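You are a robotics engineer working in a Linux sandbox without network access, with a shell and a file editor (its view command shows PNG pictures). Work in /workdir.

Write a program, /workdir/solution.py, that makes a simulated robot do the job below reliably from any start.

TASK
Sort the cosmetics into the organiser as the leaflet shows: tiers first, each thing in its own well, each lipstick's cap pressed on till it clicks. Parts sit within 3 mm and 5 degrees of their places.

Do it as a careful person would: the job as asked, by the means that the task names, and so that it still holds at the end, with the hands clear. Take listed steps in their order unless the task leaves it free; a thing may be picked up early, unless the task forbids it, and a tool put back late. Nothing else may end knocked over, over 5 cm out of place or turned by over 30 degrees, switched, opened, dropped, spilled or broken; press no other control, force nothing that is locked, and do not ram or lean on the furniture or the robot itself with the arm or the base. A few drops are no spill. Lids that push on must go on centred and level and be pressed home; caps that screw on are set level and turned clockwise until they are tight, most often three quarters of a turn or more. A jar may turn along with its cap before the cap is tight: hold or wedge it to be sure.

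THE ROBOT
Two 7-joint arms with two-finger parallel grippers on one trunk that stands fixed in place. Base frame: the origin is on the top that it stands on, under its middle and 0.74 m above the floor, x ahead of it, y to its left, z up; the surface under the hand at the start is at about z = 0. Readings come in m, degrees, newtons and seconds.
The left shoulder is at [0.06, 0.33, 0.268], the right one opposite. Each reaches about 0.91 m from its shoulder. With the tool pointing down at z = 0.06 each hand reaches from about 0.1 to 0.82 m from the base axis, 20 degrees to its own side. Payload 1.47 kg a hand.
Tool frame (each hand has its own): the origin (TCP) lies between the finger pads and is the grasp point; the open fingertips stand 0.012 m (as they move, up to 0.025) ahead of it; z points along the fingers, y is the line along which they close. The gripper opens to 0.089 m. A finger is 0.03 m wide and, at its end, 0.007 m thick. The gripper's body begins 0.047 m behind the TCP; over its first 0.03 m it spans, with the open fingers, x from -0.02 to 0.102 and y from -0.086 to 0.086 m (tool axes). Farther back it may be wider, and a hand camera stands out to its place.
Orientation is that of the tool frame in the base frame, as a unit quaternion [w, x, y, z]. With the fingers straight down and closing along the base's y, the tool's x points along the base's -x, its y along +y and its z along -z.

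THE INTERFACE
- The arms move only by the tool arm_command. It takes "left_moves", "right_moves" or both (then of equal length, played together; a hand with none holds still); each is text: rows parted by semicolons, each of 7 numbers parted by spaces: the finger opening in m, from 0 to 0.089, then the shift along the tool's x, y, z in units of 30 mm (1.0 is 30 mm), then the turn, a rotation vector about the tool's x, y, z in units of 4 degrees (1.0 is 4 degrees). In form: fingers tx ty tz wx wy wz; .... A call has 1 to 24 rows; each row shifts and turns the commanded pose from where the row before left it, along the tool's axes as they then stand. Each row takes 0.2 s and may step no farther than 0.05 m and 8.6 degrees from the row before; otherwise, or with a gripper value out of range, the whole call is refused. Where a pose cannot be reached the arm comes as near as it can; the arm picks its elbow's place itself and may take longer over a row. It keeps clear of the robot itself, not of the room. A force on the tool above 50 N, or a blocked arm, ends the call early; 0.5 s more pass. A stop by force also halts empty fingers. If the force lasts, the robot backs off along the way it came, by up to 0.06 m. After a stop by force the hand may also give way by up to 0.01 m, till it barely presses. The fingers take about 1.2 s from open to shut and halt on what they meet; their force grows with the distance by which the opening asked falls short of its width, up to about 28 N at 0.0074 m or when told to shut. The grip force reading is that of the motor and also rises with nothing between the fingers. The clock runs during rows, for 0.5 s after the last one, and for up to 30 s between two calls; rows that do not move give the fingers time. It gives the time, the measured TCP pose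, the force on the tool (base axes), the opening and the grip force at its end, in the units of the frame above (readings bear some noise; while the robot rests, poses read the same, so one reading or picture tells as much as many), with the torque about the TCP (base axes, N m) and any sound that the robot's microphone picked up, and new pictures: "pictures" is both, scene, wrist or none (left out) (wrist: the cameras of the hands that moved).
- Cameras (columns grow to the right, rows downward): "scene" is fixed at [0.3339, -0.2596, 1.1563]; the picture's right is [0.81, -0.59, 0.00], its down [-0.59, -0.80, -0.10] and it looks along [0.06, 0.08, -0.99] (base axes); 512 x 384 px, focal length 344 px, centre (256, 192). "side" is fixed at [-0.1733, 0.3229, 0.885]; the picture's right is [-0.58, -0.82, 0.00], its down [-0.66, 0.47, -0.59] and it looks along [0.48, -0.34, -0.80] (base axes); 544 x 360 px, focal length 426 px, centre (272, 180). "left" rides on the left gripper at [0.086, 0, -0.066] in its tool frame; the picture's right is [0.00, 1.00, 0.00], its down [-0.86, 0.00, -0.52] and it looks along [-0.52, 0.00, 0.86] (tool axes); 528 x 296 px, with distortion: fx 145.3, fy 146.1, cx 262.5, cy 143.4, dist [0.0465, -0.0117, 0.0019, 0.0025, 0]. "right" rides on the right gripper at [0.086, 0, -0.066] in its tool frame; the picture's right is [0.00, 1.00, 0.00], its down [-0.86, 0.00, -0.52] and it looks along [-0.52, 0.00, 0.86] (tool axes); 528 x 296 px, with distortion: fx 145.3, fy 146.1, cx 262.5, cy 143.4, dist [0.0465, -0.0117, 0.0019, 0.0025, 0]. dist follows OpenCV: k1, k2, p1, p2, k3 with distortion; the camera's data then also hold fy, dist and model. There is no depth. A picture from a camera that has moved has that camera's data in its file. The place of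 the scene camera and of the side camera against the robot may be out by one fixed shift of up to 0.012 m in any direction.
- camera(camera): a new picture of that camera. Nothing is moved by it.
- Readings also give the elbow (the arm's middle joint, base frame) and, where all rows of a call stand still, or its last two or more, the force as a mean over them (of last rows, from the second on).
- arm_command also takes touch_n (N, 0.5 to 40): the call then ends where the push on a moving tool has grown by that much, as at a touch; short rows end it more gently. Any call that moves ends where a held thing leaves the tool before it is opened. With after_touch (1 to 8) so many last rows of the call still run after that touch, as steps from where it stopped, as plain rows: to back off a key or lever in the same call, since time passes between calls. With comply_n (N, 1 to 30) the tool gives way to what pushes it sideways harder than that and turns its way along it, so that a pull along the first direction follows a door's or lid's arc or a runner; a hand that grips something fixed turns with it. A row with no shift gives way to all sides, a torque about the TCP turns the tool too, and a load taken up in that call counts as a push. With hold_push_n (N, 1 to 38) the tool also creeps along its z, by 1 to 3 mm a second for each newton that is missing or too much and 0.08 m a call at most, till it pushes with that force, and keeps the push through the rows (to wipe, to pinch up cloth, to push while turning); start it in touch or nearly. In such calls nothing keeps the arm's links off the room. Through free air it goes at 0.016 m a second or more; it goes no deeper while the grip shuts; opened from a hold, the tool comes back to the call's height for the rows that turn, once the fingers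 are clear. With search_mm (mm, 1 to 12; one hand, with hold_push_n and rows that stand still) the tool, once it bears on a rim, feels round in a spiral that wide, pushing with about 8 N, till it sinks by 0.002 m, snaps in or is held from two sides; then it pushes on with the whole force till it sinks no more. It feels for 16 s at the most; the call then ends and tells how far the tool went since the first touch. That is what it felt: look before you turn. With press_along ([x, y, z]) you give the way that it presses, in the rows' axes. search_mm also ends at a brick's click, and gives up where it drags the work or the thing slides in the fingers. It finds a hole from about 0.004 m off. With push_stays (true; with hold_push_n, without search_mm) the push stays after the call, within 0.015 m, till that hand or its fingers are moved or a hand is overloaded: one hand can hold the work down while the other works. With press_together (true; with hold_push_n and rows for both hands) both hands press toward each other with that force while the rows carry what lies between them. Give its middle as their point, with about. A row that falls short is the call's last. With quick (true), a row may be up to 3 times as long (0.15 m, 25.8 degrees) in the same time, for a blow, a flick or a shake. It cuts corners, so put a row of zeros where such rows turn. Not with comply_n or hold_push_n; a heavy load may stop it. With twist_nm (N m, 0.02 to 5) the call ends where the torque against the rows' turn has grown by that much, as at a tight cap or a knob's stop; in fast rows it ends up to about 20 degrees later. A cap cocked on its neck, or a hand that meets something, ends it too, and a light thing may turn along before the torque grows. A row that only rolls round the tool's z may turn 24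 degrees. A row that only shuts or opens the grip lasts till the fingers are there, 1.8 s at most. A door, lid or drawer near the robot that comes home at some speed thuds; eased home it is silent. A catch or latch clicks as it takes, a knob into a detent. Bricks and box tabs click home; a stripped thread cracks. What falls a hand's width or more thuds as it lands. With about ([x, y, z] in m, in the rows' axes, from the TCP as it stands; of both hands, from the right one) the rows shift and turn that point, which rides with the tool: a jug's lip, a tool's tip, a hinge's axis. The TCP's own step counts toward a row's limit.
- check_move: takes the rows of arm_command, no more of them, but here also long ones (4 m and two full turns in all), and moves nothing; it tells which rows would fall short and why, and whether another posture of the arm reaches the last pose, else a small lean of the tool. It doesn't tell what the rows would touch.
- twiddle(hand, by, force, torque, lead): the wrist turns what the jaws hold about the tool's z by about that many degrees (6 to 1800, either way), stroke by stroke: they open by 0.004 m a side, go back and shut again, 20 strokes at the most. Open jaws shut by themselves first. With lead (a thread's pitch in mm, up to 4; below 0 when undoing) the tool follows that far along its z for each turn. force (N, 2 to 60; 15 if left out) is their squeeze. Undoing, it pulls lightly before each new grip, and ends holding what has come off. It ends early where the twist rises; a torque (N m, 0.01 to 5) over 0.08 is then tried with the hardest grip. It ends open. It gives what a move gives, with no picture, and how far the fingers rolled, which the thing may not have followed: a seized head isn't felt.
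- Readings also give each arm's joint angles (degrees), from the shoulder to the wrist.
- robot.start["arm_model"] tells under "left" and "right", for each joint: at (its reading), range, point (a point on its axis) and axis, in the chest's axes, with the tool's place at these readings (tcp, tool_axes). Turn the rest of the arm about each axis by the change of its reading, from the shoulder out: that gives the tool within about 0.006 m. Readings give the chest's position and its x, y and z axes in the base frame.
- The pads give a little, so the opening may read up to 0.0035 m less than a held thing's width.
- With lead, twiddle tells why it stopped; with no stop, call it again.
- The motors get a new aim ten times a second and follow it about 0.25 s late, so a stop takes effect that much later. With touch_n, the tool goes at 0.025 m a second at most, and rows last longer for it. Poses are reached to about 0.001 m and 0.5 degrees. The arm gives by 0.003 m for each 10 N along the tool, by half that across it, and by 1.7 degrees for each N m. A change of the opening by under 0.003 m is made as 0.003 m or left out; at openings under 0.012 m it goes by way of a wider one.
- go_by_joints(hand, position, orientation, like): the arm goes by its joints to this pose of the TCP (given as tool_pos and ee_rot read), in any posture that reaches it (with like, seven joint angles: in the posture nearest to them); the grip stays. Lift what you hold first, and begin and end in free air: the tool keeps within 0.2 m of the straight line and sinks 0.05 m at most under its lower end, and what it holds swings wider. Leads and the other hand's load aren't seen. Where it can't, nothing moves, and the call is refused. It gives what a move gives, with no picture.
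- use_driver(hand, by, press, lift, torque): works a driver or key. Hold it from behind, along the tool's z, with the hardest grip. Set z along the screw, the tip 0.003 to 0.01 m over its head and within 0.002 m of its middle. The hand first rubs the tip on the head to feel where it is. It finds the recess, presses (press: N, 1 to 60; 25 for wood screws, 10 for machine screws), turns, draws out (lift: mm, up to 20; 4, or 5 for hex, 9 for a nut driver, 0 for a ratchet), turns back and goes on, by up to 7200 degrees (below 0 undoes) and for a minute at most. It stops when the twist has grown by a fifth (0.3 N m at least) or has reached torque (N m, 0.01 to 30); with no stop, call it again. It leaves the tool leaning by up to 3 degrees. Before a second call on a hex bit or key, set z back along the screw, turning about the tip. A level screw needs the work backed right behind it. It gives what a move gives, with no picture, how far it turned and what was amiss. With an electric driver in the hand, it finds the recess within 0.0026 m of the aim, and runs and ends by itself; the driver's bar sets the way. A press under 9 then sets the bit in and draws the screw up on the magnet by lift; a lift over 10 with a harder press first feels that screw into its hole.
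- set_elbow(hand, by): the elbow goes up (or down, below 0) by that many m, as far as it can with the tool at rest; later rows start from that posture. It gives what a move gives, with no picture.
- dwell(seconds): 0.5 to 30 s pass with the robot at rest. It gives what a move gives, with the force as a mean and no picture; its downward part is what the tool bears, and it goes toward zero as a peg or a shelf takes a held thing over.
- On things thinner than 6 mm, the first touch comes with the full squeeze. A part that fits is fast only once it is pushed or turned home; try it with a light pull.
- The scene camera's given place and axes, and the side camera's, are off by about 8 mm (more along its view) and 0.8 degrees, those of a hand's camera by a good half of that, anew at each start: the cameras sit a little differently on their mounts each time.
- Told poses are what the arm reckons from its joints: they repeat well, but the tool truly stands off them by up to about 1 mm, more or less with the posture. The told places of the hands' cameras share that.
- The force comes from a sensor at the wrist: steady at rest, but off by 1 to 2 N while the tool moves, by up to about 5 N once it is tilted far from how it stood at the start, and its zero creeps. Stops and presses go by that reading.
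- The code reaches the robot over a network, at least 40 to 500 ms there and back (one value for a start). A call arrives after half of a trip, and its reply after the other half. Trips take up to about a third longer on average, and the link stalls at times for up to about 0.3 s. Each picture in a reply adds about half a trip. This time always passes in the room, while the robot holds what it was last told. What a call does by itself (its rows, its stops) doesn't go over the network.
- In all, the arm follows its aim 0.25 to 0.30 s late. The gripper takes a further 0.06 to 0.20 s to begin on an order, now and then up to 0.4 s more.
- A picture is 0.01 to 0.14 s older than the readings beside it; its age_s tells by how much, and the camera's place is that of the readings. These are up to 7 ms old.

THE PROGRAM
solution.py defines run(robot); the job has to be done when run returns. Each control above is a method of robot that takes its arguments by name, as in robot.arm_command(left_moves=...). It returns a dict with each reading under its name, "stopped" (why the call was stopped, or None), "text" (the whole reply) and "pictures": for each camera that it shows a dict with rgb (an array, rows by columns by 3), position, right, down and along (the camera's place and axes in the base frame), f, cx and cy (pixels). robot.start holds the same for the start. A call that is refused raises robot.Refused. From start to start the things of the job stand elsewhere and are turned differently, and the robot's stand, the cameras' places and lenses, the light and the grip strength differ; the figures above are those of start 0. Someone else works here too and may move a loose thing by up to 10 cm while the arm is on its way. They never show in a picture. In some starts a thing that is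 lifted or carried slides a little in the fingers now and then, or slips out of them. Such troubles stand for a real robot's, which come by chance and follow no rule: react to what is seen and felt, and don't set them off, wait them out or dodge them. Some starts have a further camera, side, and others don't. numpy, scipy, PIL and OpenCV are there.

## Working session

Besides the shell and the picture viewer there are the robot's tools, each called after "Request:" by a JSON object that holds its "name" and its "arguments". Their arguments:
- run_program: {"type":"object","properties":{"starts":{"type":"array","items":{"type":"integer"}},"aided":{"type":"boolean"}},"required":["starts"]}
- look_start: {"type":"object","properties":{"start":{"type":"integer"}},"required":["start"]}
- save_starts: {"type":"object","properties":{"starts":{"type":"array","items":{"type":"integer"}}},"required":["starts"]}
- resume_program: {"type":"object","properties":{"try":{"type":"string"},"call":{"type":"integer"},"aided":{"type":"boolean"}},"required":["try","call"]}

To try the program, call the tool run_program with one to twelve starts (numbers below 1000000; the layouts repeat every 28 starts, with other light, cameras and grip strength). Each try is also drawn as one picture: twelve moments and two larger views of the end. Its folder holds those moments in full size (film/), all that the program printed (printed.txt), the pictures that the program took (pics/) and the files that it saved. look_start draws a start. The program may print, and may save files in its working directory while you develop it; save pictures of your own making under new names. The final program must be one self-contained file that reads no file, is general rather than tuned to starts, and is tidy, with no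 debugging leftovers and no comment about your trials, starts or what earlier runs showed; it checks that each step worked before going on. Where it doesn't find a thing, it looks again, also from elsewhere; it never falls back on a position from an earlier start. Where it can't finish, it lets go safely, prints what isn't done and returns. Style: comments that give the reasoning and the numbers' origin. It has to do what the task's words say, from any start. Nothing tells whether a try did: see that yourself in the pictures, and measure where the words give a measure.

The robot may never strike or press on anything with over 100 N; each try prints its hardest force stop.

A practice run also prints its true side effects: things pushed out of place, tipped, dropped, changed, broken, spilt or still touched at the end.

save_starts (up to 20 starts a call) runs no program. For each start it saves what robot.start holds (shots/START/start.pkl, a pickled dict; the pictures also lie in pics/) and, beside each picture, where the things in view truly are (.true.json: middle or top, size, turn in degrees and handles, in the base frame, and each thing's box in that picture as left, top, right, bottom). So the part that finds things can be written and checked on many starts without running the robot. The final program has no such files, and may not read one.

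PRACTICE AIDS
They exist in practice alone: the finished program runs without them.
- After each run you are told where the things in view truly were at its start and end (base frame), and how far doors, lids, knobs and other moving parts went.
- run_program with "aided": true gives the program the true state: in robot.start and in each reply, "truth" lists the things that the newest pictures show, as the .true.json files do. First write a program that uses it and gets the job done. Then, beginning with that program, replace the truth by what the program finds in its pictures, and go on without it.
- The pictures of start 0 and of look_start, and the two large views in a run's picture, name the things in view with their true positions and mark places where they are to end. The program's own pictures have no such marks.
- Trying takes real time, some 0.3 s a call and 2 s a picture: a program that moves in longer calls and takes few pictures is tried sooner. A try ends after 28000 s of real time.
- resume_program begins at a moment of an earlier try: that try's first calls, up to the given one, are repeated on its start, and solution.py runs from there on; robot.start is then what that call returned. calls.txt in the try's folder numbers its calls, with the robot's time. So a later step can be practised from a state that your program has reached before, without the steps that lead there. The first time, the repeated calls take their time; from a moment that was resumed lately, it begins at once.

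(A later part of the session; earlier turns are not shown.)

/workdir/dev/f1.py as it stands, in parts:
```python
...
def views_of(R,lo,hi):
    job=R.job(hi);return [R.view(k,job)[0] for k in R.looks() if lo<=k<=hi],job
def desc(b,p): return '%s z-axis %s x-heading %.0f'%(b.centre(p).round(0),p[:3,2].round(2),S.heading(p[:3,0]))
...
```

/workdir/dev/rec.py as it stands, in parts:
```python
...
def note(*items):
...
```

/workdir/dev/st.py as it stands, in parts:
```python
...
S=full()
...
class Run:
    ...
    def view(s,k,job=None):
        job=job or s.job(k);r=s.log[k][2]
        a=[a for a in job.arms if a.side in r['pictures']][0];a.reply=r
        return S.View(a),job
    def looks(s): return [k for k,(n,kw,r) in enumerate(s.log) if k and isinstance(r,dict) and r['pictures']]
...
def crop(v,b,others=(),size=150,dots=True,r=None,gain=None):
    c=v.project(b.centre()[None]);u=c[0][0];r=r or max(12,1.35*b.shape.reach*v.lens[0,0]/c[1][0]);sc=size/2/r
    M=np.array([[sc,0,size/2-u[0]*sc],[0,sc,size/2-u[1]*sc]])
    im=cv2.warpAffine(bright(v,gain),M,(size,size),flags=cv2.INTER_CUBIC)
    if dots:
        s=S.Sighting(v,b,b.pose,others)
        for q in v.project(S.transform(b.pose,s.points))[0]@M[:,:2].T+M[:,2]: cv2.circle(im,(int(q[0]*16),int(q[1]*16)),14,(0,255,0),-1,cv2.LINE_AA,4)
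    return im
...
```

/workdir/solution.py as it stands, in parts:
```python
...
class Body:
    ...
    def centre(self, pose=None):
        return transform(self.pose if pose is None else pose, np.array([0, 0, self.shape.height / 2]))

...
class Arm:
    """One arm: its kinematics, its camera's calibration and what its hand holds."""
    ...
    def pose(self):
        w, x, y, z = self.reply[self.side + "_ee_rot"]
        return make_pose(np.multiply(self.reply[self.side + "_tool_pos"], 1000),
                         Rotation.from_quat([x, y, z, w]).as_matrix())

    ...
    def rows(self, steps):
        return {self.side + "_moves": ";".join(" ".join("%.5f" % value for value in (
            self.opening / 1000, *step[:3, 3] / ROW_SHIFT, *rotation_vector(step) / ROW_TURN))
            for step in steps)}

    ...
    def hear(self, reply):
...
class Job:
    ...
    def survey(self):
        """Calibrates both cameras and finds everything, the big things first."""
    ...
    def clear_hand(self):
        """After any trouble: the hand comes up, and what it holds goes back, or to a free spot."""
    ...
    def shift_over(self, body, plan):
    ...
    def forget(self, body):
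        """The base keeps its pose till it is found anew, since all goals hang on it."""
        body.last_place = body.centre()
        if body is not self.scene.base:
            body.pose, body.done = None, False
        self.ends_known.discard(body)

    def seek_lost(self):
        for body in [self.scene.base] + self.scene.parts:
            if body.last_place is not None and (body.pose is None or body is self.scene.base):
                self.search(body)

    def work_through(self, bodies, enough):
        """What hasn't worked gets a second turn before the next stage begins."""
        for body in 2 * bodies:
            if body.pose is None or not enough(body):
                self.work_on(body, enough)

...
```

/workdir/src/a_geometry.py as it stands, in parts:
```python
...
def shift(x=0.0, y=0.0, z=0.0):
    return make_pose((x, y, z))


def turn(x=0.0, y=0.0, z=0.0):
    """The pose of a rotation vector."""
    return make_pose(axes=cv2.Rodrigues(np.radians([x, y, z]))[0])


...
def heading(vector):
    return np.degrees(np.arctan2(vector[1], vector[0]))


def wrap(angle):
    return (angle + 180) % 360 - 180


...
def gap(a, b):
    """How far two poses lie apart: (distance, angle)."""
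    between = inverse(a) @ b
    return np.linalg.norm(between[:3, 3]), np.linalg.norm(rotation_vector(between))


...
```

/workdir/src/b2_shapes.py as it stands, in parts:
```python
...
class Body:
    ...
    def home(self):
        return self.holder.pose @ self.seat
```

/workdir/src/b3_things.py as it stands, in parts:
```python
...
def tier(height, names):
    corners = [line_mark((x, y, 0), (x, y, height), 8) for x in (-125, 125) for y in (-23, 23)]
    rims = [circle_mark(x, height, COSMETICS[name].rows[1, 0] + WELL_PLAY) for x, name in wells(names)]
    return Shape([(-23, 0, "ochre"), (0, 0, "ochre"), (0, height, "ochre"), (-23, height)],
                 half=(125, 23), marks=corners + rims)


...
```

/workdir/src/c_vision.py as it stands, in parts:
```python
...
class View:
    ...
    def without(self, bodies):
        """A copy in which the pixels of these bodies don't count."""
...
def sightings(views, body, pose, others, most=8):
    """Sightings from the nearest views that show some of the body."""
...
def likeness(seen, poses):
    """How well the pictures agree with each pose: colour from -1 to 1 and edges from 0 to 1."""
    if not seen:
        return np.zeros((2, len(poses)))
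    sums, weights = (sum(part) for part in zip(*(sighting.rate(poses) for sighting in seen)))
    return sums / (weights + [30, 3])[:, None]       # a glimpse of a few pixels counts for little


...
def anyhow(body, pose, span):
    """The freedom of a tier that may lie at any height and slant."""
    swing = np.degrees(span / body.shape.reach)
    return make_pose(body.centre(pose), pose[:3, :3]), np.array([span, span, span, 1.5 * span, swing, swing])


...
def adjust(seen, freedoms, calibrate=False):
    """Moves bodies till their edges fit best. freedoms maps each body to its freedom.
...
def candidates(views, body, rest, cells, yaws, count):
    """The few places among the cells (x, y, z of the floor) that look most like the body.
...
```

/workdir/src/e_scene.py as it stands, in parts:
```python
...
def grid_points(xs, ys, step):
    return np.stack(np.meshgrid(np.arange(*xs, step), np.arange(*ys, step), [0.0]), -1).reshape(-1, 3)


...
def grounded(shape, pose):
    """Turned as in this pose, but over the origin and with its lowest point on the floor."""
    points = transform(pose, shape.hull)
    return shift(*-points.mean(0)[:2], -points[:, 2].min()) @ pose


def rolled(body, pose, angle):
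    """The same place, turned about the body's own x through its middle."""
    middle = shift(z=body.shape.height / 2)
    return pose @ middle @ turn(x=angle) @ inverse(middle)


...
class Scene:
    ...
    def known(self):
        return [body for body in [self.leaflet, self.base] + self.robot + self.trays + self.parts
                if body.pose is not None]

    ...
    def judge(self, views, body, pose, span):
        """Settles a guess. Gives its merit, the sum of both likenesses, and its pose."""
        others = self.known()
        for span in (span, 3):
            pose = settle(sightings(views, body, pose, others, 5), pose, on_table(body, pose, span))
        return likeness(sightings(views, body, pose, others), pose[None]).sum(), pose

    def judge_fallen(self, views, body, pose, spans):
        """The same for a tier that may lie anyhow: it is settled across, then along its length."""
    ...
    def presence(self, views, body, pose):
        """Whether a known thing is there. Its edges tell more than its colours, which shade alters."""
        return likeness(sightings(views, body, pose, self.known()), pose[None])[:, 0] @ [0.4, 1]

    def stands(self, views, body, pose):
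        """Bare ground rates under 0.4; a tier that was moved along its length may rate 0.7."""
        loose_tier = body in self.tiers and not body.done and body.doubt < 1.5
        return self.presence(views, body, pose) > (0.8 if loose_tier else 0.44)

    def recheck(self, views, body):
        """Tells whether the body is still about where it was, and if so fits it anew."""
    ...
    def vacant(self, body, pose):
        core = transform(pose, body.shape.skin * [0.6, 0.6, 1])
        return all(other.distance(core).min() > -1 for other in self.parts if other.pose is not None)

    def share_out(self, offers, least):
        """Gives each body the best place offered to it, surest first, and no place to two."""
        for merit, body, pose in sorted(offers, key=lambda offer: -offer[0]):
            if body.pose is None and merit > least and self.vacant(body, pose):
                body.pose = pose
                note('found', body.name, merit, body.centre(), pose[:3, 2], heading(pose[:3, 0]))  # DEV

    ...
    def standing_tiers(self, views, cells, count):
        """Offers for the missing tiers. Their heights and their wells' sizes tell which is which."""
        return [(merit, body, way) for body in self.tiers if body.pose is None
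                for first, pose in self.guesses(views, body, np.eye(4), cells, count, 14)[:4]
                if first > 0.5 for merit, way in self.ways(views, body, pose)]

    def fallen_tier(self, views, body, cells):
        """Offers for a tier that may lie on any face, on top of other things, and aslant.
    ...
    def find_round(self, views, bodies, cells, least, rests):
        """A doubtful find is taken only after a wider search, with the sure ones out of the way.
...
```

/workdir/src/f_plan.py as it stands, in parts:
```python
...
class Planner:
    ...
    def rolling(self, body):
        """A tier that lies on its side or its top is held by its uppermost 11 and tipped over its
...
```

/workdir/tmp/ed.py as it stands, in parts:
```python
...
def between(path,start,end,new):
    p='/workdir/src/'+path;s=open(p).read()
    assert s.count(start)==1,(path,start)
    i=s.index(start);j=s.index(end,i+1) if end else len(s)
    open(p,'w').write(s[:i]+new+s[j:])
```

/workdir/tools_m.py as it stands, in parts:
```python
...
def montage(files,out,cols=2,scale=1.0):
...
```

```bash
cd /workdir && cat > dev/drop.py <<'E'


import random
_rng = random.Random()
_drops = {}
_send = Arm.send
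MODE = '@MODE@'


def _dropping(self, steps, **options):
    b = self.held
    if b is None or not _drops.get('on'):
        self._plan = None
        return _send(self, steps, **options)
    if getattr(self, '_plan', None) is None:
        p, most = ((0.8, 2) if MODE == 'tiers' else (0.15, 1)) if not b.shape.round else (0.4, 1)
        self._plan = self.reply['clock'] + _rng.uniform(3, 14) if _rng.random() < p and _drops.get(b.name, 0) < most else 1e9
    n = max(int((self._plan - self.reply['clock']) / 0.2), 0)
    if n < len(steps) and 'hold_push_n' not in options and 'pictures' not in options:
        _drops[b.name] = _drops.get(b.name, 0) + 1
        key = self.side + '_moves'
        first = [self.rows(steps[:n])[key]] if n else []
        self.opening = self.held_width + 6
        reply = dict(self.robot.arm_command(**{key: ';'.join(first + [self.rows((steps[n:] + [np.eye(4)] * 2)[:2])[key]])}))
        reply['stopped'] = 'left the tool (DEV)'
        note('DROP', b.name, b.centre(self.pose() @ self.grip), np.multiply(reply[self.side + '_tool_pos'], 1000))
        self._plan = None
        self.hear(reply)
    return _send(self, steps, **options)


Arm.send = _dropping
_survey = Job.survey


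def _survey_then(self):
    _survey(self)
    _rng.seed(int(self.arms[0].robot.start['left_tool_pos'][2] * 1e4) + int(self.scene.base.pose[1, 3] / 10))
    if MODE == 'tiers':
        body = _rng.choice(self.scene.tiers)
        for _ in range(_rng.choice([1, 2])):
            try:
                body.pose = rolled(body, body.pose, 180)
                note('DEVROLL', body.name)
                self.shift_over(body, self.planner.rolling(body)[0])
            except Trouble as t:
                note('DEVTROUBLE', t); self.clear_hand(); self.forget(body)
            self.seek_lost()
            if body.pose is None: break
    _drops['on'] = True


Job.survey = _survey_then
if MODE == 'tiers':
    def _sort(self):
        self.survey()
        self.work_through(self.scene.tiers, self.finished)
        note('END', [float(b.done) for b in self.scene.tiers])
        self.scene.parts = self.scene.tiers
    Job.sort = _sort
E
cat > build.py <<'E'
import glob,sys
src='\n\n'.join(open(f).read().strip('\n')+'\n' for f in sorted(glob.glob('/workdir/src/*.py')))
if 'final' in sys.argv:
    src=''.join(l for l in src.splitlines(True) if not l.rstrip().endswith('# DEV'))
else:
    src+=open('/workdir/dev/rec.py').read()
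    if len(sys.argv)>1: src+=open('/workdir/dev/drop.py').read().replace('@MODE@',sys.argv[1])
compile(src,'solution.py','exec')
open('/workdir/solution.py','w').write(src)
print(len(src.splitlines()),'lines')
E
python3 build.py tiers
```

```text
2306 lines
```

Request:
{"name": "run_program", "arguments": {"starts": [40,43,44,45], "aided": true}}

```text
start 40: the program ran to its end; ended at 1374 s after 623 calls; force stops 0; side effects: org tier middle was dropped, not set down; org tier high was dropped, not set down; org tier low was dropped, not set down; picture: runs/024_start40/film.png
truly, at the start (base frame, m): low tier middle [0.272, -0.238, 0.013], turned 179.0 degrees; lipstick middle [0.272, 0.345, 0.038], turned -82.0 degrees; lipstick middle [0.208, 0.336, 0.038], turned -82.0 degrees; lipstick middle [0.226, 0.209, 0.038], turned -82.0 degrees; glitter pot middle [0.217, 0.273, 0.022], turned -82.0 degrees; hair wax pot middle [0.235, 0.146, 0.023], turned -82.0 degrees; middle tier middle [0.359, -0.366, 0.02], turned 11.0 degrees; cologne bottle middle [0.29, 0.218, 0.039], turned -82.0 degrees; primer bottle middle [0.281, 0.282, 0.045], turned -82.0 degrees; foundation bottle middle [0.47, 0.38, 0.047], turned -91.0 degrees; cleansing milk bottle middle [0.466, 0.252, 0.046], turned -91.0 degrees; high tier middle [0.323, -0.543, 0.028], turned -135.0 degrees; hand cream tube middle [0.532, 0.315, 0.053], turned -91.0 degrees; aloe gel bottle middle [0.53, 0.251, 0.06], turned -91.0 degrees; mascara middle [0.468, 0.316, 0.052], turned -91.0 degrees; blusher brush middle [0.465, 0.188, 0.055], turned -91.0 degrees
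truly, at the end (base frame, m): low tier middle [0.278, -0.059, 0.023], turned -90.0 degrees; lipstick middle [0.272, 0.345, 0.038], turned -82.0 degrees; lipstick middle [0.208, 0.336, 0.038], turned -82.0 degrees; lipstick middle [0.226, 0.209, 0.038], turned -82.0 degrees; glitter pot middle [0.217, 0.273, 0.022], turned -82.0 degrees; hair wax pot middle [0.235, 0.146, 0.023], turned -82.0 degrees; middle tier middle [0.328, -0.06, 0.03], turned -90.0 degrees; cologne bottle middle [0.29, 0.218, 0.039], turned -82.0 degrees; primer bottle middle [0.281, 0.282, 0.045], turned -82.0 degrees; foundation bottle middle [0.47, 0.38, 0.047], turned -91.0 degrees; cleansing milk bottle middle [0.466, 0.252, 0.046], turned -91.0 degrees; high tier middle [0.379, -0.06, 0.038], turned -90.0 degrees; hand cream tube middle [0.532, 0.315, 0.053], turned -91.0 degrees; aloe gel bottle middle [0.53, 0.251, 0.06], turned -91.0 degrees; mascara middle [0.468, 0.316, 0.052], turned -91.0 degrees; blusher brush middle [0.465, 0.188, 0.055], turned -91.0 degrees
the low tier has slipped out of the fingers
the low tier has slipped out of the fingers
the middle tier has slipped out of the fingers
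the middle tier has slipped out of the fingers
the middle tier has slipped out of the fingers
the high tier has slipped out of the fingers
the high tier has slipped out of the fingers
all is in its place

start 43: the program ran to its end; ended at 1084 s after 503 calls; force stops 0; side effects: none; picture: runs/024_start43/film.png
truly, at the start (base frame, m): low tier middle [0.37, -0.452, 0.013], turned 0.0 degrees; lipstick middle [0.232, 0.152, 0.038], turned -100.0 degrees; lipstick middle [0.168, 0.163, 0.038], turned -100.0 degrees; lipstick middle [0.146, 0.037, 0.038], turned -100.0 degrees; glitter pot middle [0.157, 0.1, 0.022], turned -100.0 degrees; hair wax pot middle [0.135, -0.026, 0.023], turned -100.0 degrees; middle tier middle [0.345, -0.528, 0.02], turned 0.0 degrees; cologne bottle middle [0.209, 0.026, 0.039], turned -100.0 degrees; primer bottle middle [0.22, 0.089, 0.045], turned -100.0 degrees; foundation bottle middle [0.466, 0.142, 0.047], turned -94.0 degrees; cleansing milk bottle middle [0.456, 0.014, 0.046], turned -94.0 degrees; high tier middle [0.321, -0.687, 0.028], turned 149.0 degrees; hand cream tube middle [0.525, 0.073, 0.053], turned -94.0 degrees; aloe gel bottle middle [0.52, 0.009, 0.06], turned -94.0 degrees; mascara middle [0.461, 0.078, 0.052], turned -94.0 degrees; blusher brush middle [0.451, -0.05, 0.055], turned -94.0 degrees
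truly, at the end (base frame, m): low tier middle [0.276, -0.259, 0.028], turned -90.0 degrees; lipstick middle [0.232, 0.152, 0.038], turned -100.0 degrees; lipstick middle [0.168, 0.163, 0.038], turned -100.0 degrees; lipstick middle [0.146, 0.037, 0.038], turned -100.0 degrees; glitter pot middle [0.157, 0.1, 0.022], turned -100.0 degrees; hair wax pot middle [0.135, -0.026, 0.023], turned -100.0 degrees; middle tier middle [0.328, -0.26, 0.03], turned -90.0 degrees; cologne bottle middle [0.209, 0.026, 0.039], turned -100.0 degrees; primer bottle middle [0.22, 0.089, 0.045], turned -100.0 degrees; foundation bottle middle [0.466, 0.142, 0.047], turned -94.0 degrees; cleansing milk bottle middle [0.456, 0.014, 0.046], turned -94.0 degrees; high tier middle [0.379, -0.26, 0.038], turned -90.0 degrees; hand cream tube middle [0.524, 0.073, 0.053], turned -94.0 degrees; aloe gel bottle middle [0.52, 0.009, 0.06], turned -94.0 degrees; mascara middle [0.461, 0.078, 0.052], turned -94.0 degrees; blusher brush middle [0.451, -0.05, 0.055], turned -94.0 degrees
the low tier has slipped out of the fingers
the low tier has slipped out of the fingers
the middle tier has slipped out of the fingers
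the middle tier has slipped out of the fingers
the high tier has slipped out of the fingers
all is in its place

start 44: the program ran to its end; ended at 1181 s after 589 calls; force stops 0; side effects: none; picture: runs/024_start44/film.png
truly, at the start (base frame, m): low tier middle [0.323, -0.353, 0.013], turned 2.0 degrees; lipstick middle [0.287, 0.256, 0.038], turned -90.0 degrees; lipstick middle [0.223, 0.256, 0.038], turned -90.0 degrees; lipstick middle [0.223, 0.128, 0.038], turned -90.0 degrees; glitter pot middle [0.223, 0.192, 0.022], turned -90.0 degrees; hair wax pot middle [0.224, 0.064, 0.023], turned -90.0 degrees; middle tier middle [0.281, -0.433, 0.02], turned -1.0 degrees; cologne bottle middle [0.287, 0.128, 0.039], turned -90.0 degrees; primer bottle middle [0.287, 0.192, 0.045], turned -90.0 degrees; foundation bottle middle [0.46, 0.246, 0.047], turned -90.0 degrees; cleansing milk bottle middle [0.46, 0.118, 0.046], turned -90.0 degrees; high tier middle [0.401, -0.531, 0.028], turned -4.0 degrees; hand cream tube middle [0.524, 0.182, 0.053], turned -90.0 degrees; aloe gel bottle middle [0.524, 0.118, 0.06], turned -90.0 degrees; mascara middle [0.46, 0.182, 0.052], turned -90.0 degrees; blusher brush middle [0.46, 0.054, 0.055], turned -90.0 degrees
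truly, at the end (base frame, m): low tier middle [0.211, -0.612, 0.013], turned 149.0 degrees; lipstick middle [0.287, 0.256, 0.038], turned -90.0 degrees; lipstick middle [0.223, 0.256, 0.038], turned -90.0 degrees; lipstick middle [0.223, 0.128, 0.038], turned -90.0 degrees; glitter pot middle [0.223, 0.192, 0.022], turned -90.0 degrees; hair wax pot middle [0.224, 0.064, 0.023], turned -90.0 degrees; middle tier middle [0.328, -0.159, 0.03], turned 90.0 degrees; cologne bottle middle [0.287, 0.128, 0.039], turned -90.0 degrees; primer bottle middle [0.287, 0.192, 0.045], turned -90.0 degrees; foundation bottle middle [0.46, 0.246, 0.047], turned -90.0 degrees; cleansing milk bottle middle [0.46, 0.118, 0.046], turned -90.0 degrees; high tier middle [0.379, -0.16, 0.038], turned -90.0 degrees; hand cream tube middle [0.524, 0.182, 0.053], turned -90.0 degrees; aloe gel bottle middle [0.524, 0.118, 0.06], turned -90.0 degrees; mascara middle [0.46, 0.182, 0.052], turned -90.0 degrees; blusher brush middle [0.46, 0.054, 0.055], turned -90.0 degrees
the low tier isn't to be seen
the low tier isn't to be seen
the middle tier has slipped out of the fingers
the middle tier has slipped out of the fingers
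the low tier isn't to be seen
not done: low tier

start 45: the program ran to its end; ended at 1458 s after 613 calls; force stops 0; side effects: org tier low was dropped, not set down; org tier middle was dropped, not set down; org tier high was dropped, not set down; picture: runs/024_start45/film.png
truly, at the start (base frame, m): low tier middle [0.367, -0.297, 0.013], turned 3.0 degrees; lipstick middle [0.27, 0.303, 0.038], turned -76.0 degrees; lipstick middle [0.208, 0.288, 0.038], turned -76.0 degrees; lipstick middle [0.238, 0.163, 0.038], turned -76.0 degrees; glitter pot middle [0.223, 0.225, 0.022], turned -76.0 degrees; hair wax pot middle [0.254, 0.101, 0.023], turned -76.0 degrees; middle tier middle [0.376, -0.388, 0.02], turned 10.0 degrees; cologne bottle middle [0.301, 0.179, 0.039], turned -76.0 degrees; primer bottle middle [0.285, 0.241, 0.045], turned -76.0 degrees; foundation bottle middle [0.509, 0.334, 0.047], turned -96.0 degrees; cleansing milk bottle middle [0.494, 0.207, 0.046], turned -96.0 degrees; high tier middle [0.343, -0.5, 0.028], turned 173.0 degrees; hand cream tube middle [0.565, 0.264, 0.053], turned -96.0 degrees; aloe gel bottle middle [0.558, 0.2, 0.06], turned -96.0 degrees; mascara middle [0.501, 0.271, 0.052], turned -96.0 degrees; blusher brush middle [0.487, 0.144, 0.055], turned -96.0 degrees
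truly, at the end (base frame, m): low tier middle [0.277, -0.111, 0.023], turned -90.0 degrees; lipstick middle [0.27, 0.303, 0.038], turned -76.0 degrees; lipstick middle [0.208, 0.288, 0.038], turned -76.0 degrees; lipstick middle [0.238, 0.163, 0.038], turned -76.0 degrees; glitter pot middle [0.223, 0.225, 0.022], turned -76.0 degrees; hair wax pot middle [0.254, 0.101, 0.023], turned -76.0 degrees; middle tier middle [0.328, -0.11, 0.03], turned -90.0 degrees; cologne bottle middle [0.301, 0.179, 0.039], turned -76.0 degrees; primer bottle middle [0.285, 0.241, 0.045], turned -76.0 degrees; foundation bottle middle [0.509, 0.334, 0.047], turned -96.0 degrees; cleansing milk bottle middle [0.494, 0.207, 0.046], turned -96.0 degrees; high tier middle [0.379, -0.11, 0.038], turned -90.0 degrees; hand cream tube middle [0.565, 0.264, 0.053], turned -96.0 degrees; aloe gel bottle middle [0.558, 0.2, 0.06], turned -96.0 degrees; mascara middle [0.501, 0.271, 0.052], turned -96.0 degrees; blusher brush middle [0.487, 0.144, 0.055], turned -96.0 degrees
the low tier has slipped out of the fingers
the low tier has slipped out of the fingers
the middle tier has slipped out of the fingers
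the middle tier has slipped out of the fingers
the high tier has slipped out of the fingers
the high tier has slipped out of the fingers
all is in its place
```

```bash
cd /workdir; for s in 43 44; do echo == $s; grep -E "TROUBLE|found .* tier|at home|DROP|DEVROLL|ROLL|HOME|PLAN|insert|PUSH|SEARCH|down |SHORT" runs/024_start$s/notes.txt | cut -c1-150; done
```

```text
== 43
101 found low tier 1.58 [371 -452 12.5] [.00 .00 1.00] .23
101 found middle tier 1.55 [346 -528 20.0] [.00 .00 1.00] .43
101 found high tier 1.42 [321 -686 27.5] [.00 .00 1.00] 148
101 DEVROLL low tier
101 ROLL low tier 180 -24.8
101 PLAN over low tier right [548 270 64.0] -.28
125 down low tier [-.35 .15 14.0]
159 at home? low tier -.01 1.21
159 found low tier 1.46 [598 263 12.5] [.00 .00 1.00] 104
159 DEVROLL low tier
159 ROLL low tier 180 -24.8
159 PLAN over low tier left [554 280 64.0] -.28
182 down low tier [-.38 -.59 -7.4]
204 at home? low tier -.01 .55
204 found low tier 1.44 [564 255 12.5] [.00 .00 1.00] 19.0
205 PLAN home low tier left .11 [.00 -.00 37.3] -1.00 -180 .00
220 DROP low tier [564 255 147] [566 199 172]
220 TROUBLE the low tier has slipped out of the fingers
239 at home? low tier -.03 1.26
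239 found low tier 1.31 [555 296 12.5] [.00 .00 1.00] 39.3
239 PLAN home low tier left 1.09 [-.00 .00 37.3] -1.00 .00 .00
256 DROP low tier [320 -232 148] [277 -260 170]
256 TROUBLE the low tier has slipped out of the fingers
291 at home? low tier .94 1.35
292 PLAN home middle tier right 3.5 [-.00 .00 52.3] -1.00 .00 .00
310 DROP middle tier [362 -349 154] [330 -265 186]
310 TROUBLE the middle tier has slipped out of the fingers
329 at home? middle tier .17 5.4
329 found middle tier 1.25 [363 -281 41.7] [-.01 -.00 1.00] -90.6
329 PLAN home middle tier right 3.4 [.00 -.00 52.3] -1.00 -180 .00
347 DROP middle tier [328 -259 153] [328 -260 118]
347 TROUBLE the middle tier has slipped out of the fingers
367 at home? middle tier 1.08 1.79
367 found middle tier 1.37 [327 -261 29.0] [.01 .00 1.00] -90.0
367 PLAN home middle tier left 4.2 [-30.0 -.00 52.3] -1.00 -180 .00
408 insert middle tier [-.68 -.04 9.4] 9.8
410 PUSH [-.03 -.45 -.38] -.22
410 SEARCH [-.03 -.45 -.38] -.22 
413 HOME middle tier [.07 .06 .00]
415 PLAN home high tier right 1.70 [-.00 .00 67.3] -1.00 .00 .00
447 DROP high tier [377 -261 162] [379 -260 202]
447 TROUBLE the high tier has slipped out of the fingers
467 at home? high tier .99 6.4
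467 found high tier 1.51 [383 -260 42.0] [.18 -.00 .98] -90.1
467 PLAN home high tier right .75 [.00 -.00 67.3] -1.00 -180 .00
491 insert high tier [.09 -.25 -.35] -.26
494 HOME high tier [.38 .09 .00]
== 44
105 found low tier 1.58 [324 -352 12.5] [.00 .00 1.00] 1.86
105 found middle tier 1.47 [282 -432 20.0] [.00 .00 1.00] -.93
105 found high tier 1.43 [402 -531 27.5] [.00 .00 1.00] -4.1
105 DEVROLL low tier
105 ROLL low tier 180 -24.8
105 PLAN over low tier right [194 -640 64.0] -.28
129 down low tier [.50 -.27 -7.7]
155 at home? low tier -.13 4.3
253 at home? low tier -.00 2.40
348 at home? low tier -.00 2.02
349 PLAN home middle tier right 4.1 [.00 -.00 52.3] -1.00 -180 .00
362 DROP middle tier [281 -432 154] [306 -399 187]
362 TROUBLE the middle tier has slipped out of the fingers
382 at home? low tier -.08 2.11
382 at home? middle tier -.11 4.7
382 found middle tier 1.20 [283 -455 20.0] [.00 .00 1.00] -8.6
382 PLAN home middle tier right 5.7 [-30.0 -.00 52.3] -1.00 -180 .00
400 DROP middle tier [357 -359 153] [350 -282 186]
400 TROUBLE the middle tier has slipped out of the fingers
419 at home? low tier .11 4.0
419 at home? middle tier -.11 .79
419 found middle tier 1.16 [360 -339 34.8] [-.00 -.16 .99] 141
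419 PLAN home middle tier right 2.44 [-.00 .00 52.3] -1.00 .00 .00
445 insert middle tier [-.36 -.28 .21] .56
448 HOME middle tier [-.15 -.25 .00]
450 PLAN home high tier right .85 [.00 -.00 67.3] -1.00 -180 .00
477 insert high tier [-.22 .34 -.00] .27
480 HOME high tier [-.08 .11 -.00]
580 at home? low tier -.03 1.42
```

```bash
cd /workdir/dev && cat > f4.py <<'E'
from f1 import *
def truth_at(R,lo,hi,name):
    T=[t for k in R.looks() if lo<=k<=hi for t in R.log[k][2].get('truth',[]) if name in t['name']]
    return T[-1] if T else None
if __name__=='__main__':
  ims=[];R=Run('024_start44')
  for lo,hi,name in((130,155,'low tier'),(363,382,'middle tier'),(401,419,'middle tier')):
    views,job=views_of(R,lo,hi);sc=job.scene;b=sc.by[name];b.pose=None
    T=truth_at(R,lo,hi,name);print(len(views),T['centre'],{k:v for k,v in T.items() if k not in('centre','name','box')})
    mid=np.array(T['centre'][:2])*1000
    cells=S.grid_points(*sc.REACHED,14.0);cells=cells[np.linalg.norm(cells[:,:2]-mid,axis=1)<180]
    sc.tiers=[t for t in sc.tiers if t.pose is not None or t is b]
    st=sc.standing_tiers(views,cells,10);of=sc.fallen_tier(views,b,cells)
    for m,_,p in sorted(st,key=lambda o:-o[0])[:4]: print(' st %.2f'%m,desc(b,p))
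    for m,_,p in of: print('   %.2f'%m,desc(b,p))
    b.pose=max(st+of,key=lambda o:o[0])[2] if st+of else S.shift(*mid)
    ims+=[crop(v,b,sc.known(),260,dots=k==0) for k,v in enumerate((views*2)[:5])]
  montage(ims,'../tmp/a.png',5)
E
OMP_NUM_THREADS=1 python3 f4.py | cut -c1-230
```

```text
5 [0.211, -0.612, 0.013] {'size': [0.25, 0.046, 0.025], 'yaw': 149.0, 'tilt': 0, 'foot_top_z': [0.0, 0.025]}
 st 0.83 [ 212. -613.   12.] z-axis [0. 0. 1.] x-heading 149
 st 0.58 [ 211. -614.   12.] z-axis [0. 0. 1.] x-heading -31
 st 0.43 [ 252. -637.   12.] z-axis [0. 0. 1.] x-heading 149
 st 0.42 [ 173. -589.   12.] z-axis [0. 0. 1.] x-heading 149
   0.79 [ 211. -614.   12.] z-axis [0.01 0.03 1.  ] x-heading 149
   0.79 [ 211. -613.   12.] z-axis [0.01 0.02 1.  ] x-heading 149
   0.79 [ 211. -614.   12.] z-axis [0.01 0.03 1.  ] x-heading 149
   0.53 [ 211. -613.   12.] z-axis [0. 0. 1.] x-heading -31
   0.52 [ 211. -613.   12.] z-axis [ 0. -0. -1.] x-heading -31
   0.53 [ 211. -614.   12.] z-axis [-0.01 -0.02 -1.  ] x-heading 149
5 [0.282, -0.455, 0.02] {'size': [0.25, 0.046, 0.04], 'yaw': -9.0, 'tilt': 0, 'foot_top_z': [0.0, 0.04]}
 st 1.20 [ 283. -455.   20.] z-axis [0. 0. 1.] x-heading -9
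 st 1.07 [ 282. -455.   20.] z-axis [0. 0. 1.] x-heading 171
 st 0.80 [ 346. -466.   20.] z-axis [0. 0. 1.] x-heading -9
 st 0.77 [ 402. -509.   20.] z-axis [0. 0. 1.] x-heading 154
   1.16 [ 282. -456.   19.] z-axis [-0.  0.  1.] x-heading -9
   1.16 [ 282. -456.   19.] z-axis [-0.  0.  1.] x-heading -9
   0.89 [ 282. -457.   17.] z-axis [-0.14 -0.99 -0.06] x-heading -8
   0.99 [ 282. -457.   18.] z-axis [-0.04 -0.06  1.  ] x-heading 172
   0.97 [ 282. -456.   19.] z-axis [-0.    0.02  1.  ] x-heading 171
   0.81 [ 280. -463.   13.] z-axis [-0.15 -0.97  0.19] x-heading 171
5 [0.36, -0.339, 0.035] {'size': [0.25, 0.046, 0.04], 'yaw': -39.0, 'tilt': 9, 'foot_top_z': [0.0, 0.07]}
 st 0.93 [ 362. -339.   20.] z-axis [0. 0. 1.] x-heading -40
 st 0.93 [ 362. -340.   20.] z-axis [0. 0. 1.] x-heading -39
 st 0.91 [ 362. -340.   20.] z-axis [0. 0. 1.] x-heading 141
 st 0.89 [ 359. -338.   20.] z-axis [0. 0. 1.] x-heading 139
   1.16 [ 360. -339.   35.] z-axis [-0.   -0.16  0.99] x-heading 141
   1.16 [ 360. -339.   35.] z-axis [-0.   -0.16  0.99] x-heading 141
   1.03 [ 358. -340.   30.] z-axis [-0.63 -0.76 -0.13] x-heading 141
   1.05 [ 360. -339.   35.] z-axis [ 0.    0.16 -0.99] x-heading 141
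   1.01 [ 359. -340.   33.] z-axis [-0.63 -0.75 -0.19] x-heading 141
   0.94 [ 363. -340.   24.] z-axis [-0.13 -0.07  0.99] x-heading -40
```

View /workdir/tmp/a.png

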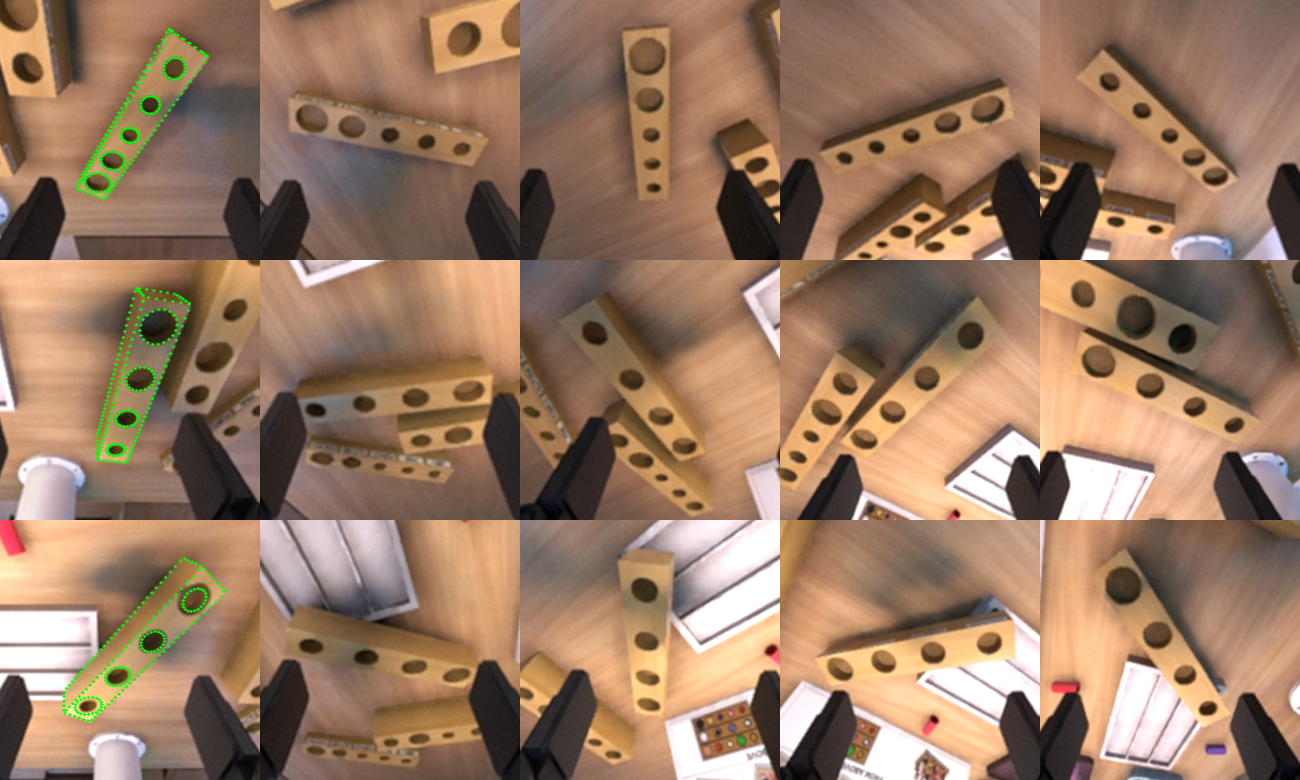

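```bash
cd /workdir/dev && cat > f5.py <<'E'
from f4 import *
# colour / edge split of true tier poses in all look rounds and surveys
import re
for run in ('024_start40','024_start43','024_start44','024_start45'):
    R=Run(run);L=R.looks()
    ks=sorted({int(l.split()[0]) for l in open(ROOT+'runs/%s/notes.txt'%run) if re.match(r'\d+ found .* tier',l)})
    out=[]
    for k in ks[1:]+([155] if run.endswith('44') else []):
        job=R.job(k);sc=job.scene;views=[R.view(j,job)[0] for j in [j for j in L if j<=k][-5:]]
        if k==155 and run.endswith('44'): sc.by['low tier'].pose=S.shift(212,-613,0)@S.turn(z=149)
        name=[l for l in open(ROOT+'runs/%s/notes.txt'%run) if l.startswith('%d found'%k)]
        b=sc.by[' '.join(name[0].split()[2:4]) if name else 'low tier']
        out.append('%.2f/%.2f'%tuple(S.likeness(S.sightings(views,b,b.pose,sc.known()),b.pose[None])[:,0]))
    print(run,' '.join(out))
E
OMP_NUM_THREADS=1 python3 f5.py; cd ..; for s in 40 45; do echo == $s; grep -E "TROUBLE|found .* tier|at home|DROP|DEVROLL|ROLL|PUSH|down |SHORT|heard" runs/024_start$s/notes.txt | grep -v slipped | cut -c1-110; done
```

```text
024_start40 0.46/0.80 0.24/0.86 0.19/0.84 0.46/0.87 0.52/0.81 0.56/0.86 0.48/0.85 0.40/0.89 0.52/0.84
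024_start43 0.60/0.74 0.56/0.88 0.41/0.89 0.44/0.86 0.51/0.90 0.65/0.90
024_start44 0.38/0.82 0.52/0.68 -0.02/0.84
024_start45 0.45/0.79 0.31/0.76 0.32/0.87 0.29/0.87 0.54/0.77 0.34/0.80 0.40/0.87 0.56/0.82 0.40/0.92
== 40
101 found middle tier 1.46 [359 -365 20.0] [.00 .00 1.00] 11.6
101 found low tier 1.27 [272 -238 12.5] [.00 .00 1.00] 179
101 found high tier 1.18 [323 -542 27.5] [.00 .00 1.00] -135
101 DEVROLL low tier
101 ROLL low tier 180 -24.8
135 at home? low tier -.04 2.59
135 found low tier 1.35 [273 -238 12.5] [.00 .00 1.00] 179
135 DEVROLL low tier
135 ROLL low tier 180 -24.8
160 down low tier [-.04 1.15 -8.9]
181 at home? low tier -.05 3.1
181 found low tier 1.10 [546 -540 12.5] [.00 .00 1.00] 37.8
197 heard thud
197 DROP low tier [547 -540 147] [551 -498 172]
215 at home? low tier -.02 3.5
215 found low tier 1.04 [569 -559 12.5] [.00 .00 1.00] 25.3
234 heard thud
234 DROP low tier [342 -135 186] [301 -94.6 211]
253 at home? low tier .07 5.0
253 found low tier 1.29 [345 -135 34.5] [.01 .00 1.00] -66.1
297 PUSH [-.59 -1.49 5.2] 6.4
354 at home? middle tier .02 6.4
354 found middle tier 1.28 [381 -265 28.5] [-.17 -.47 .86] -20.1
375 heard thud
375 DROP middle tier [328 -59.8 155] [328 -89.7 186]
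393 at home? middle tier .72 5.0
393 found middle tier 1.39 [326 -61.4 41.9] [-.29 .05 .96] -91.0
411 heard thud
411 DROP middle tier [328 -59.7 153] [328 -59.2 178]
430 at home? middle tier .72 3.6
430 found middle tier 1.29 [327 -60.5 41.9] [.01 -.00 1.00] -88.8
508 heard thud
508 DROP high tier [428 -175 162] [385 -69.5 202]
527 at home? high tier .16 3.7
527 found high tier 1.24 [409 -121 49.3] [-.00 .00 1.00] -95.3
545 heard thud
545 DROP high tier [378 -59.2 162] [379 -59.3 194]
563 at home? high tier .65 3.3
563 found high tier 1.33 [379 -58.5 49.4] [.01 -.00 1.00] -91.0
== 45
106 found low tier 1.55 [367 -296 12.5] [.00 .00 1.00] 3.0
106 found middle tier 1.53 [376 -387 20.0] [.00 .00 1.00] 9.7
106 found high tier 1.32 [343 -500 27.5] [.00 .00 1.00] 173
106 DEVROLL middle tier
106 ROLL middle tier 180 4.8
142 at home? middle tier -.09 2.87
142 found middle tier 1.33 [376 -388 20.0] [.00 .00 1.00] 8.5
142 DEVROLL middle tier
142 ROLL middle tier 180 4.8
166 down middle tier [-.68 -1.00 -4.8]
190 at home? middle tier -.10 5.2
190 found middle tier .96 [282 -644 22.8] [-.49 -.87 .00] 151
209 heard thud
209 DROP low tier [306 -142 145] [284 -116 172]
227 at home? low tier .36 5.3
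227 found low tier 1.15 [293 -129 34.0] [.01 .00 1.00] -80.4
275 at home? low tier .36 6.0
275 found low tier 1.11 [293 -130 33.9] [.00 -.00 1.00] -80.5
307 ROLL middle tier -90 12.9
334 heard thud
334 DROP middle tier [283 -644 157] [273 -639 192]
353 at home? middle tier .00 1.93
353 found middle tier 1.13 [218 -719 19.7] [-.00 -.01 -1.00] -11.9
353 ROLL middle tier 180 4.8
377 down middle tier [-.48 -.89 -5.1]
401 at home? middle tier .01 5.8
401 found middle tier 1.03 [388 -346 22.8] [-.49 -.87 -.00] 150
401 ROLL middle tier -90 12.9
419 heard thud
419 DROP middle tier [378 -649 158] [366 -685 186]
446 at home? middle tier .05 6.6
446 found middle tier 1.27 [348 -700 20.0] [.00 .00 1.00] -43.6
504 heard thud
504 DROP high tier [380 -109 161] [379 -110 192]
525 at home? high tier .54 1.79
525 found high tier 1.31 [395 -110 45.2] [.70 -.00 .71] -90.0
539 heard thud
539 DROP high tier [394 -109 170] [379 -109 201]
558 at home? high tier .33 3.8
558 found high tier 1.28 [403 -105 49.2] [-.01 -.00 1.00] -89.8
```

```bash
cd /workdir && awk '$1>=227 && $1<=306' runs/024_start45/notes.txt | grep -v -E "elbow|stock|travel" | cut -c1-130; echo; awk '$1>=253 && $1<=335' runs/024_start40/notes.txt | grep -v -E "elbow|stock|travel" | cut -c1-130; grep -h DEVTR runs/024*/notes.txt
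```

```text
227 at home? low tier .36 5.3
227 found low tier 1.15 [293 -129 34.0] [.01 .00 1.00] -80.4
227 PLAN home low tier left 1.01 [.00 -.00 37.3] -1.00 -180 .00
246 confirm low tier 1.17 1.22 1.02 [.25 -.47] .10
250 confirm low tier 1.32 1.36 1.08 [-.21 -.60] .07
254 width low tier 45.9 46.0 58.0
255 inhand [1.39 1.40] [.00 -.83]
257 TROUBLE the low tier has slipped out of the fingers
275 at home? low tier .36 6.0
275 found low tier 1.11 [293 -130 33.9] [.00 -.00 1.00] -80.5
275 PLAN home low tier left 1.54 [-.00 .00 37.3] -1.00 .00 .00
280 confirm low tier 1.70 1.71 1.21 [.03 .22] .01
284 confirm low tier 1.62 1.65 1.20 [-.00 .23] .01
288 width low tier 45.9 46.0 58.0
289 inhand [1.57 1.57] [-.00 .00]
294 inhand [1.61 1.63] [.00 -.83]
294  held low tier 1.64 [-.03 .04 -.05] .19
294 confirm base 1.70 1.71 1.18 [-.42 .02] .04
298 inhand [1.41 1.42] [.83 -.00]
298  held low tier 1.43 [.06 .03 .14] .08
298 confirm base 1.59 1.66 1.15 [-.58 .03] .11
302 insert low tier [.30 .25 -.82] -.56
305 confirm base 1.66 1.72 1.18 [.52 .02] .04
305 confirm low tier 1.58 1.65 1.18 [.35 -.01] .07
305 HOME low tier [-.17 -.06 -.00]

253 at home? low tier .07 5.0
253 found low tier 1.29 [345 -135 34.5] [.01 .00 1.00] -66.1
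253 PLAN home low tier left 1.47 [.00 -.00 37.3] -1.00 -180 -.00
275 confirm low tier 1.26 1.31 1.04 [-.01 -.62] .08
279 confirm low tier 1.30 1.39 1.10 [-.04 -1.10] .01
283 width low tier 46.1 46.0 58.0
284 inhand [1.39 1.39] [.83 .00]
288 inhand [1.46 1.47] [.83 -.00]
288  held low tier 1.47 [-.08 .04 .41] .33
288 confirm base 1.74 1.79 1.22 [.31 -.21] .21
292 inhand [1.45 1.45] [.00 -.00]
292  held low tier 1.45 [-.08 .02 -.18] .12
292 confirm base 1.59 1.64 1.13 [-.12 -.04] .18
295 insert low tier [-.24 -.36 10.8] 11.2
296 inhand [1.45 1.46] [.83 -.00]
296  held low tier 1.47 [-.14 .04 .07] .61
296 confirm base 1.64 1.66 1.14 [.16 .05] .04
297 PUSH [-.59 -1.49 5.2] 6.4
298 inhand [1.28 1.43] [.83 -3.0]
298  held low tier 1.39 [.44 .02 -.79] .60
298 confirm base 1.58 1.62 1.12 [-.12 .04] .06
299 SEARCH [-.58 -.41 -.49] 4.6 
300 inhand [1.32 1.46] [.83 2.18]
300  held low tier 1.44 [-.27 .01 -1.02] .15
300 confirm base 1.56 1.64 1.12 [-.32 .05] .13
303 confirm base 1.63 1.66 1.16 [.11 .01] .00
303 confirm low tier 1.57 1.59 1.15 [.05 -.28] .04
303 HOME low tier [-.07 -.29 -.00]
305 PLAN home middle tier right 4.1 [.00 -.00 52.3] -1.00 -180 -.00
322 confirm middle tier 1.21 1.22 1.01 [-.02 -.16] .07
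322  nb high tier 1.18 3956
326 confirm middle tier 1.26 1.26 1.03 [.09 .03] .02
330 width middle tier 46.1 46.0 58.0
331 inhand [1.30 1.30] [.00 .00]
334 TROUBLE the middle tier has slipped out of the fingers
116 DEVTROUBLE the low tier has slipped out of the fingers
122 DEVTROUBLE the middle tier has slipped out of the fingers
```

```bash
cd /workdir/tmp && cat > e4.py <<'E'
from ed import *
between('e_scene.py','    def stands(','    def recheck(','''    def stands(self, views, body, pose):
        """Bare ground rates under 0.4. A tier that was moved along its length may rate 0.7, but
        then it rates higher still further along."""
        there = self.presence(views, body, pose)
        if body in self.tiers and not body.done and 0.44 < there < 0.8:
            along = (self.judge(views, body, pose @ shift(x=x), 14)[1] for x in (-84, -56, -28, 28, 56, 84))
            return all(self.presence(views, body, other) < there + 0.05 for other in along)
        return there > 0.44

''')
between('e_scene.py','    def fallen_tier(','    def find_round(','''    def fallen_poses(self, views, body, cells):
        """Poses for a tier that may lie on any face, on top of other things, and aslant.

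        First the line along which it lies is found, then how it is rolled about that.
        """
        masked = [view.without([tier for tier in self.tiers if tier.pose is not None]) for view in views]
        starts = [pose for roll in (0, 90) for z in (0, 35) for pose in candidates(
            masked, body, grounded(body.shape, turn(x=roll)), cells + [0, 0, z], np.arange(0, 180, 15), 3)]
        lines = [self.judge_fallen(views, body, pose, (18, 9)) for pose in starts + [body.home()]]
        merit, line = max(lines, key=lambda line: line[0] * self.vacant(body, line[1]))
        if merit < 0.4:
            return []
        ways = [self.judge_fallen(views, body, rolled(body, line @ turn(z=yaw), roll), (10,))
                for yaw in (0, 180) for roll in range(0, 360, 30)]
        poses = []
        for _, body.pose in sorted(ways, key=lambda way: -way[0] - 0.07 * way[1][2, 2])[:6]:
            for _ in range(2):
                adjust(sightings(views, body, body.pose, self.known()), {body: anyhow(body, body.pose, 3)})
            poses.append(body.pose)
        body.pose = None
        return poses

    def find_moved_tiers(self, views, cells):
        """A pose that hides the wells has less to get wrong, and one that is fitted six ways has
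        more to gain, so both are marked down. A tier that has caught on a rib of the base stands
        at least 5 high, so one within 3.5 of its place is in it."""
        missing = [body for body in self.tiers if body.pose is None]
        offers = [(self.presence(views, body, pose), body, pose)
                  for _, body, pose in self.standing_tiers(views, cells, 10)]
        offers += [(self.presence(views, body, pose) + 0.07 * pose[2, 2] - 0.11, body, pose)
                   for body in missing for pose in self.fallen_poses(views, body, cells)]
        note('offers', sorted([offer[0] for offer in offers])[::-1][:8])  # DEV
        self.share_out(offers, 0.62)
        for body in missing:
            if body.pose is not None and np.less(gap(body.pose, body.home()), (3.5, 5)).all():
                body.pose, body.done = body.home(), True

''')
between('g_job.py','''        for body in missing:
            if body.holder is scene.base''','        coarse, fine','''        for body in missing:
            if body.shape.round and body.holder.done:
                pose = scene.judge(views, body, body.home(), 2)[1]
                note('at home?', body.name, scene.presence(views, body, pose), gap(pose, body.home())[0])  # DEV
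                if scene.presence(views, body, pose) > 0.52 and gap(pose, body.home())[0] < 3:
                    body.pose, body.done = pose, True
''')
between('g_job.py','        scene.share_out(scene.standing_tiers(views, coarse, 10)','        scene.find_round(views, scene.cosmetics + scene.caps, fine','''        scene.find_moved_tiers(views, coarse)
''')
E
python3 e4.py && cd ../dev && cat > f6.py <<'E'
from f4 import *
import re
def rounds(run):
    txt=open(ROOT+'runs/%s/notes.txt'%run).read()
    return [(int(k),n) for k,n in re.findall(r'^(\d+) at home\? (\w+ tier)',txt,re.M)]
mode=sys.argv[1]
for run in sys.argv[2:]:
    R=Run(run);L=R.looks()
    for i,(k,name) in enumerate(rounds(run)):
        ks=[j for j in L if j<=k][-5:]
        job=R.job(k);sc=job.scene;views=[R.view(j,job)[0] for j in ks];mid=np.mean([v.eye[:2] for v in views],0)
        b=sc.by[name];T=truth_at(R,ks[0],k,name)
        if mode=='false':
            far=[t for t in sc.tiers if t.pose is not None and np.linalg.norm(t.centre()[:2]-mid)>330]
            if not far or i%2: continue
            b=far[0]
        elif not T or np.linalg.norm(np.array(T['centre'][:2])*1000-mid)>150: continue
        b.pose=None;b.done=False;sc.tiers=[t for t in sc.tiers if t.pose is not None or t is b]
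        cells=S.grid_points(*sc.REACHED,14.0);cells=cells[np.linalg.norm(cells[:,:2]-mid,axis=1)<180]
        S.note=lambda *a:N.append(a);N=[];sc.find_moved_tiers(views,cells)
        of=np.round(N[0][1],2);of=of[np.r_[True,np.diff(of)<-.015]][:3] if len(of) else of
        if mode=='false': print(run[4:],k,b.name,of,b.pose is not None and desc(b,b.pose),flush=True)
        elif b.pose is None: print(run[4:],k,name,of,'NONE')
        else: print(run[4:],k,name[:3],of,'off %.0f yaw %.0f tilt %.0f/%s'%(np.linalg.norm(b.centre()-np.array(T['centre'])*1000),S.wrap(S.heading(b.pose[:3,0])-T['yaw']),np.degrees(np.arccos(min(b.pose[2,2],1))),T['tilt']),'DONE'*b.done,flush=True)
E
export OMP_NUM_THREADS=1; (timeout 570 python3 f6.py true 024_start43 024_start44 > ../tmp/o1.txt 2>&1 &  timeout 570 python3 f6.py false 024_start40 024_start43 024_start45 024_start44 > ../tmp/o2.txt 2>&1; wait); cat ../tmp/o1.txt ../tmp/o2.txt | cut -c1-160
```

```text
start43 159 low [1.09 1.06 0.86] off 1 yaw 0 tilt 0/0 
start43 204 low [1.1  1.06 0.86] off 1 yaw -0 tilt 0/0 
start43 239 low [1.05 1.01 0.8 ] off 1 yaw 0 tilt 0/0 
start43 291 low [1.04 0.8  0.77] off 2 yaw 0 tilt 17/16 
start43 329 mid [0.99 0.85 0.77] off 0 yaw 0 tilt 1/0 
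start43 367 mid [1.05 0.9  0.88] off 1 yaw -0 tilt 0/0 DONE
start43 467 hig [1.12 0.95] off 0 yaw -0 tilt 10/10 
start44 155 low [0.84 0.8  0.59] off 2 yaw 0 tilt 0/0 
start44 382 mid [0.97 0.93 0.84] off 1 yaw 0 tilt 0/0 
start44 419 mid [1.   0.85 0.71] off 0 yaw 0 tilt 9/9 
start40 430 high tier [1.02 1.   0.96] False
start43 159 middle tier [] False
start43 239 middle tier [] False
start43 329 high tier [0.75 0.67 0.63] False
start45 227 middle tier [0.75 0.63 0.6 ] False
start45 353 low tier [0.74 0.68 0.44] [ 278. -110.   22.] z-axis [0. 0. 1.] x-heading -90
start45 446 low tier [0.77 0.51 0.48] [ 278. -110.   22.] z-axis [0. 0. 1.] x-heading -90
```

```bash
cd /workdir && python3 build.py all
```

```text
2319 lines
```

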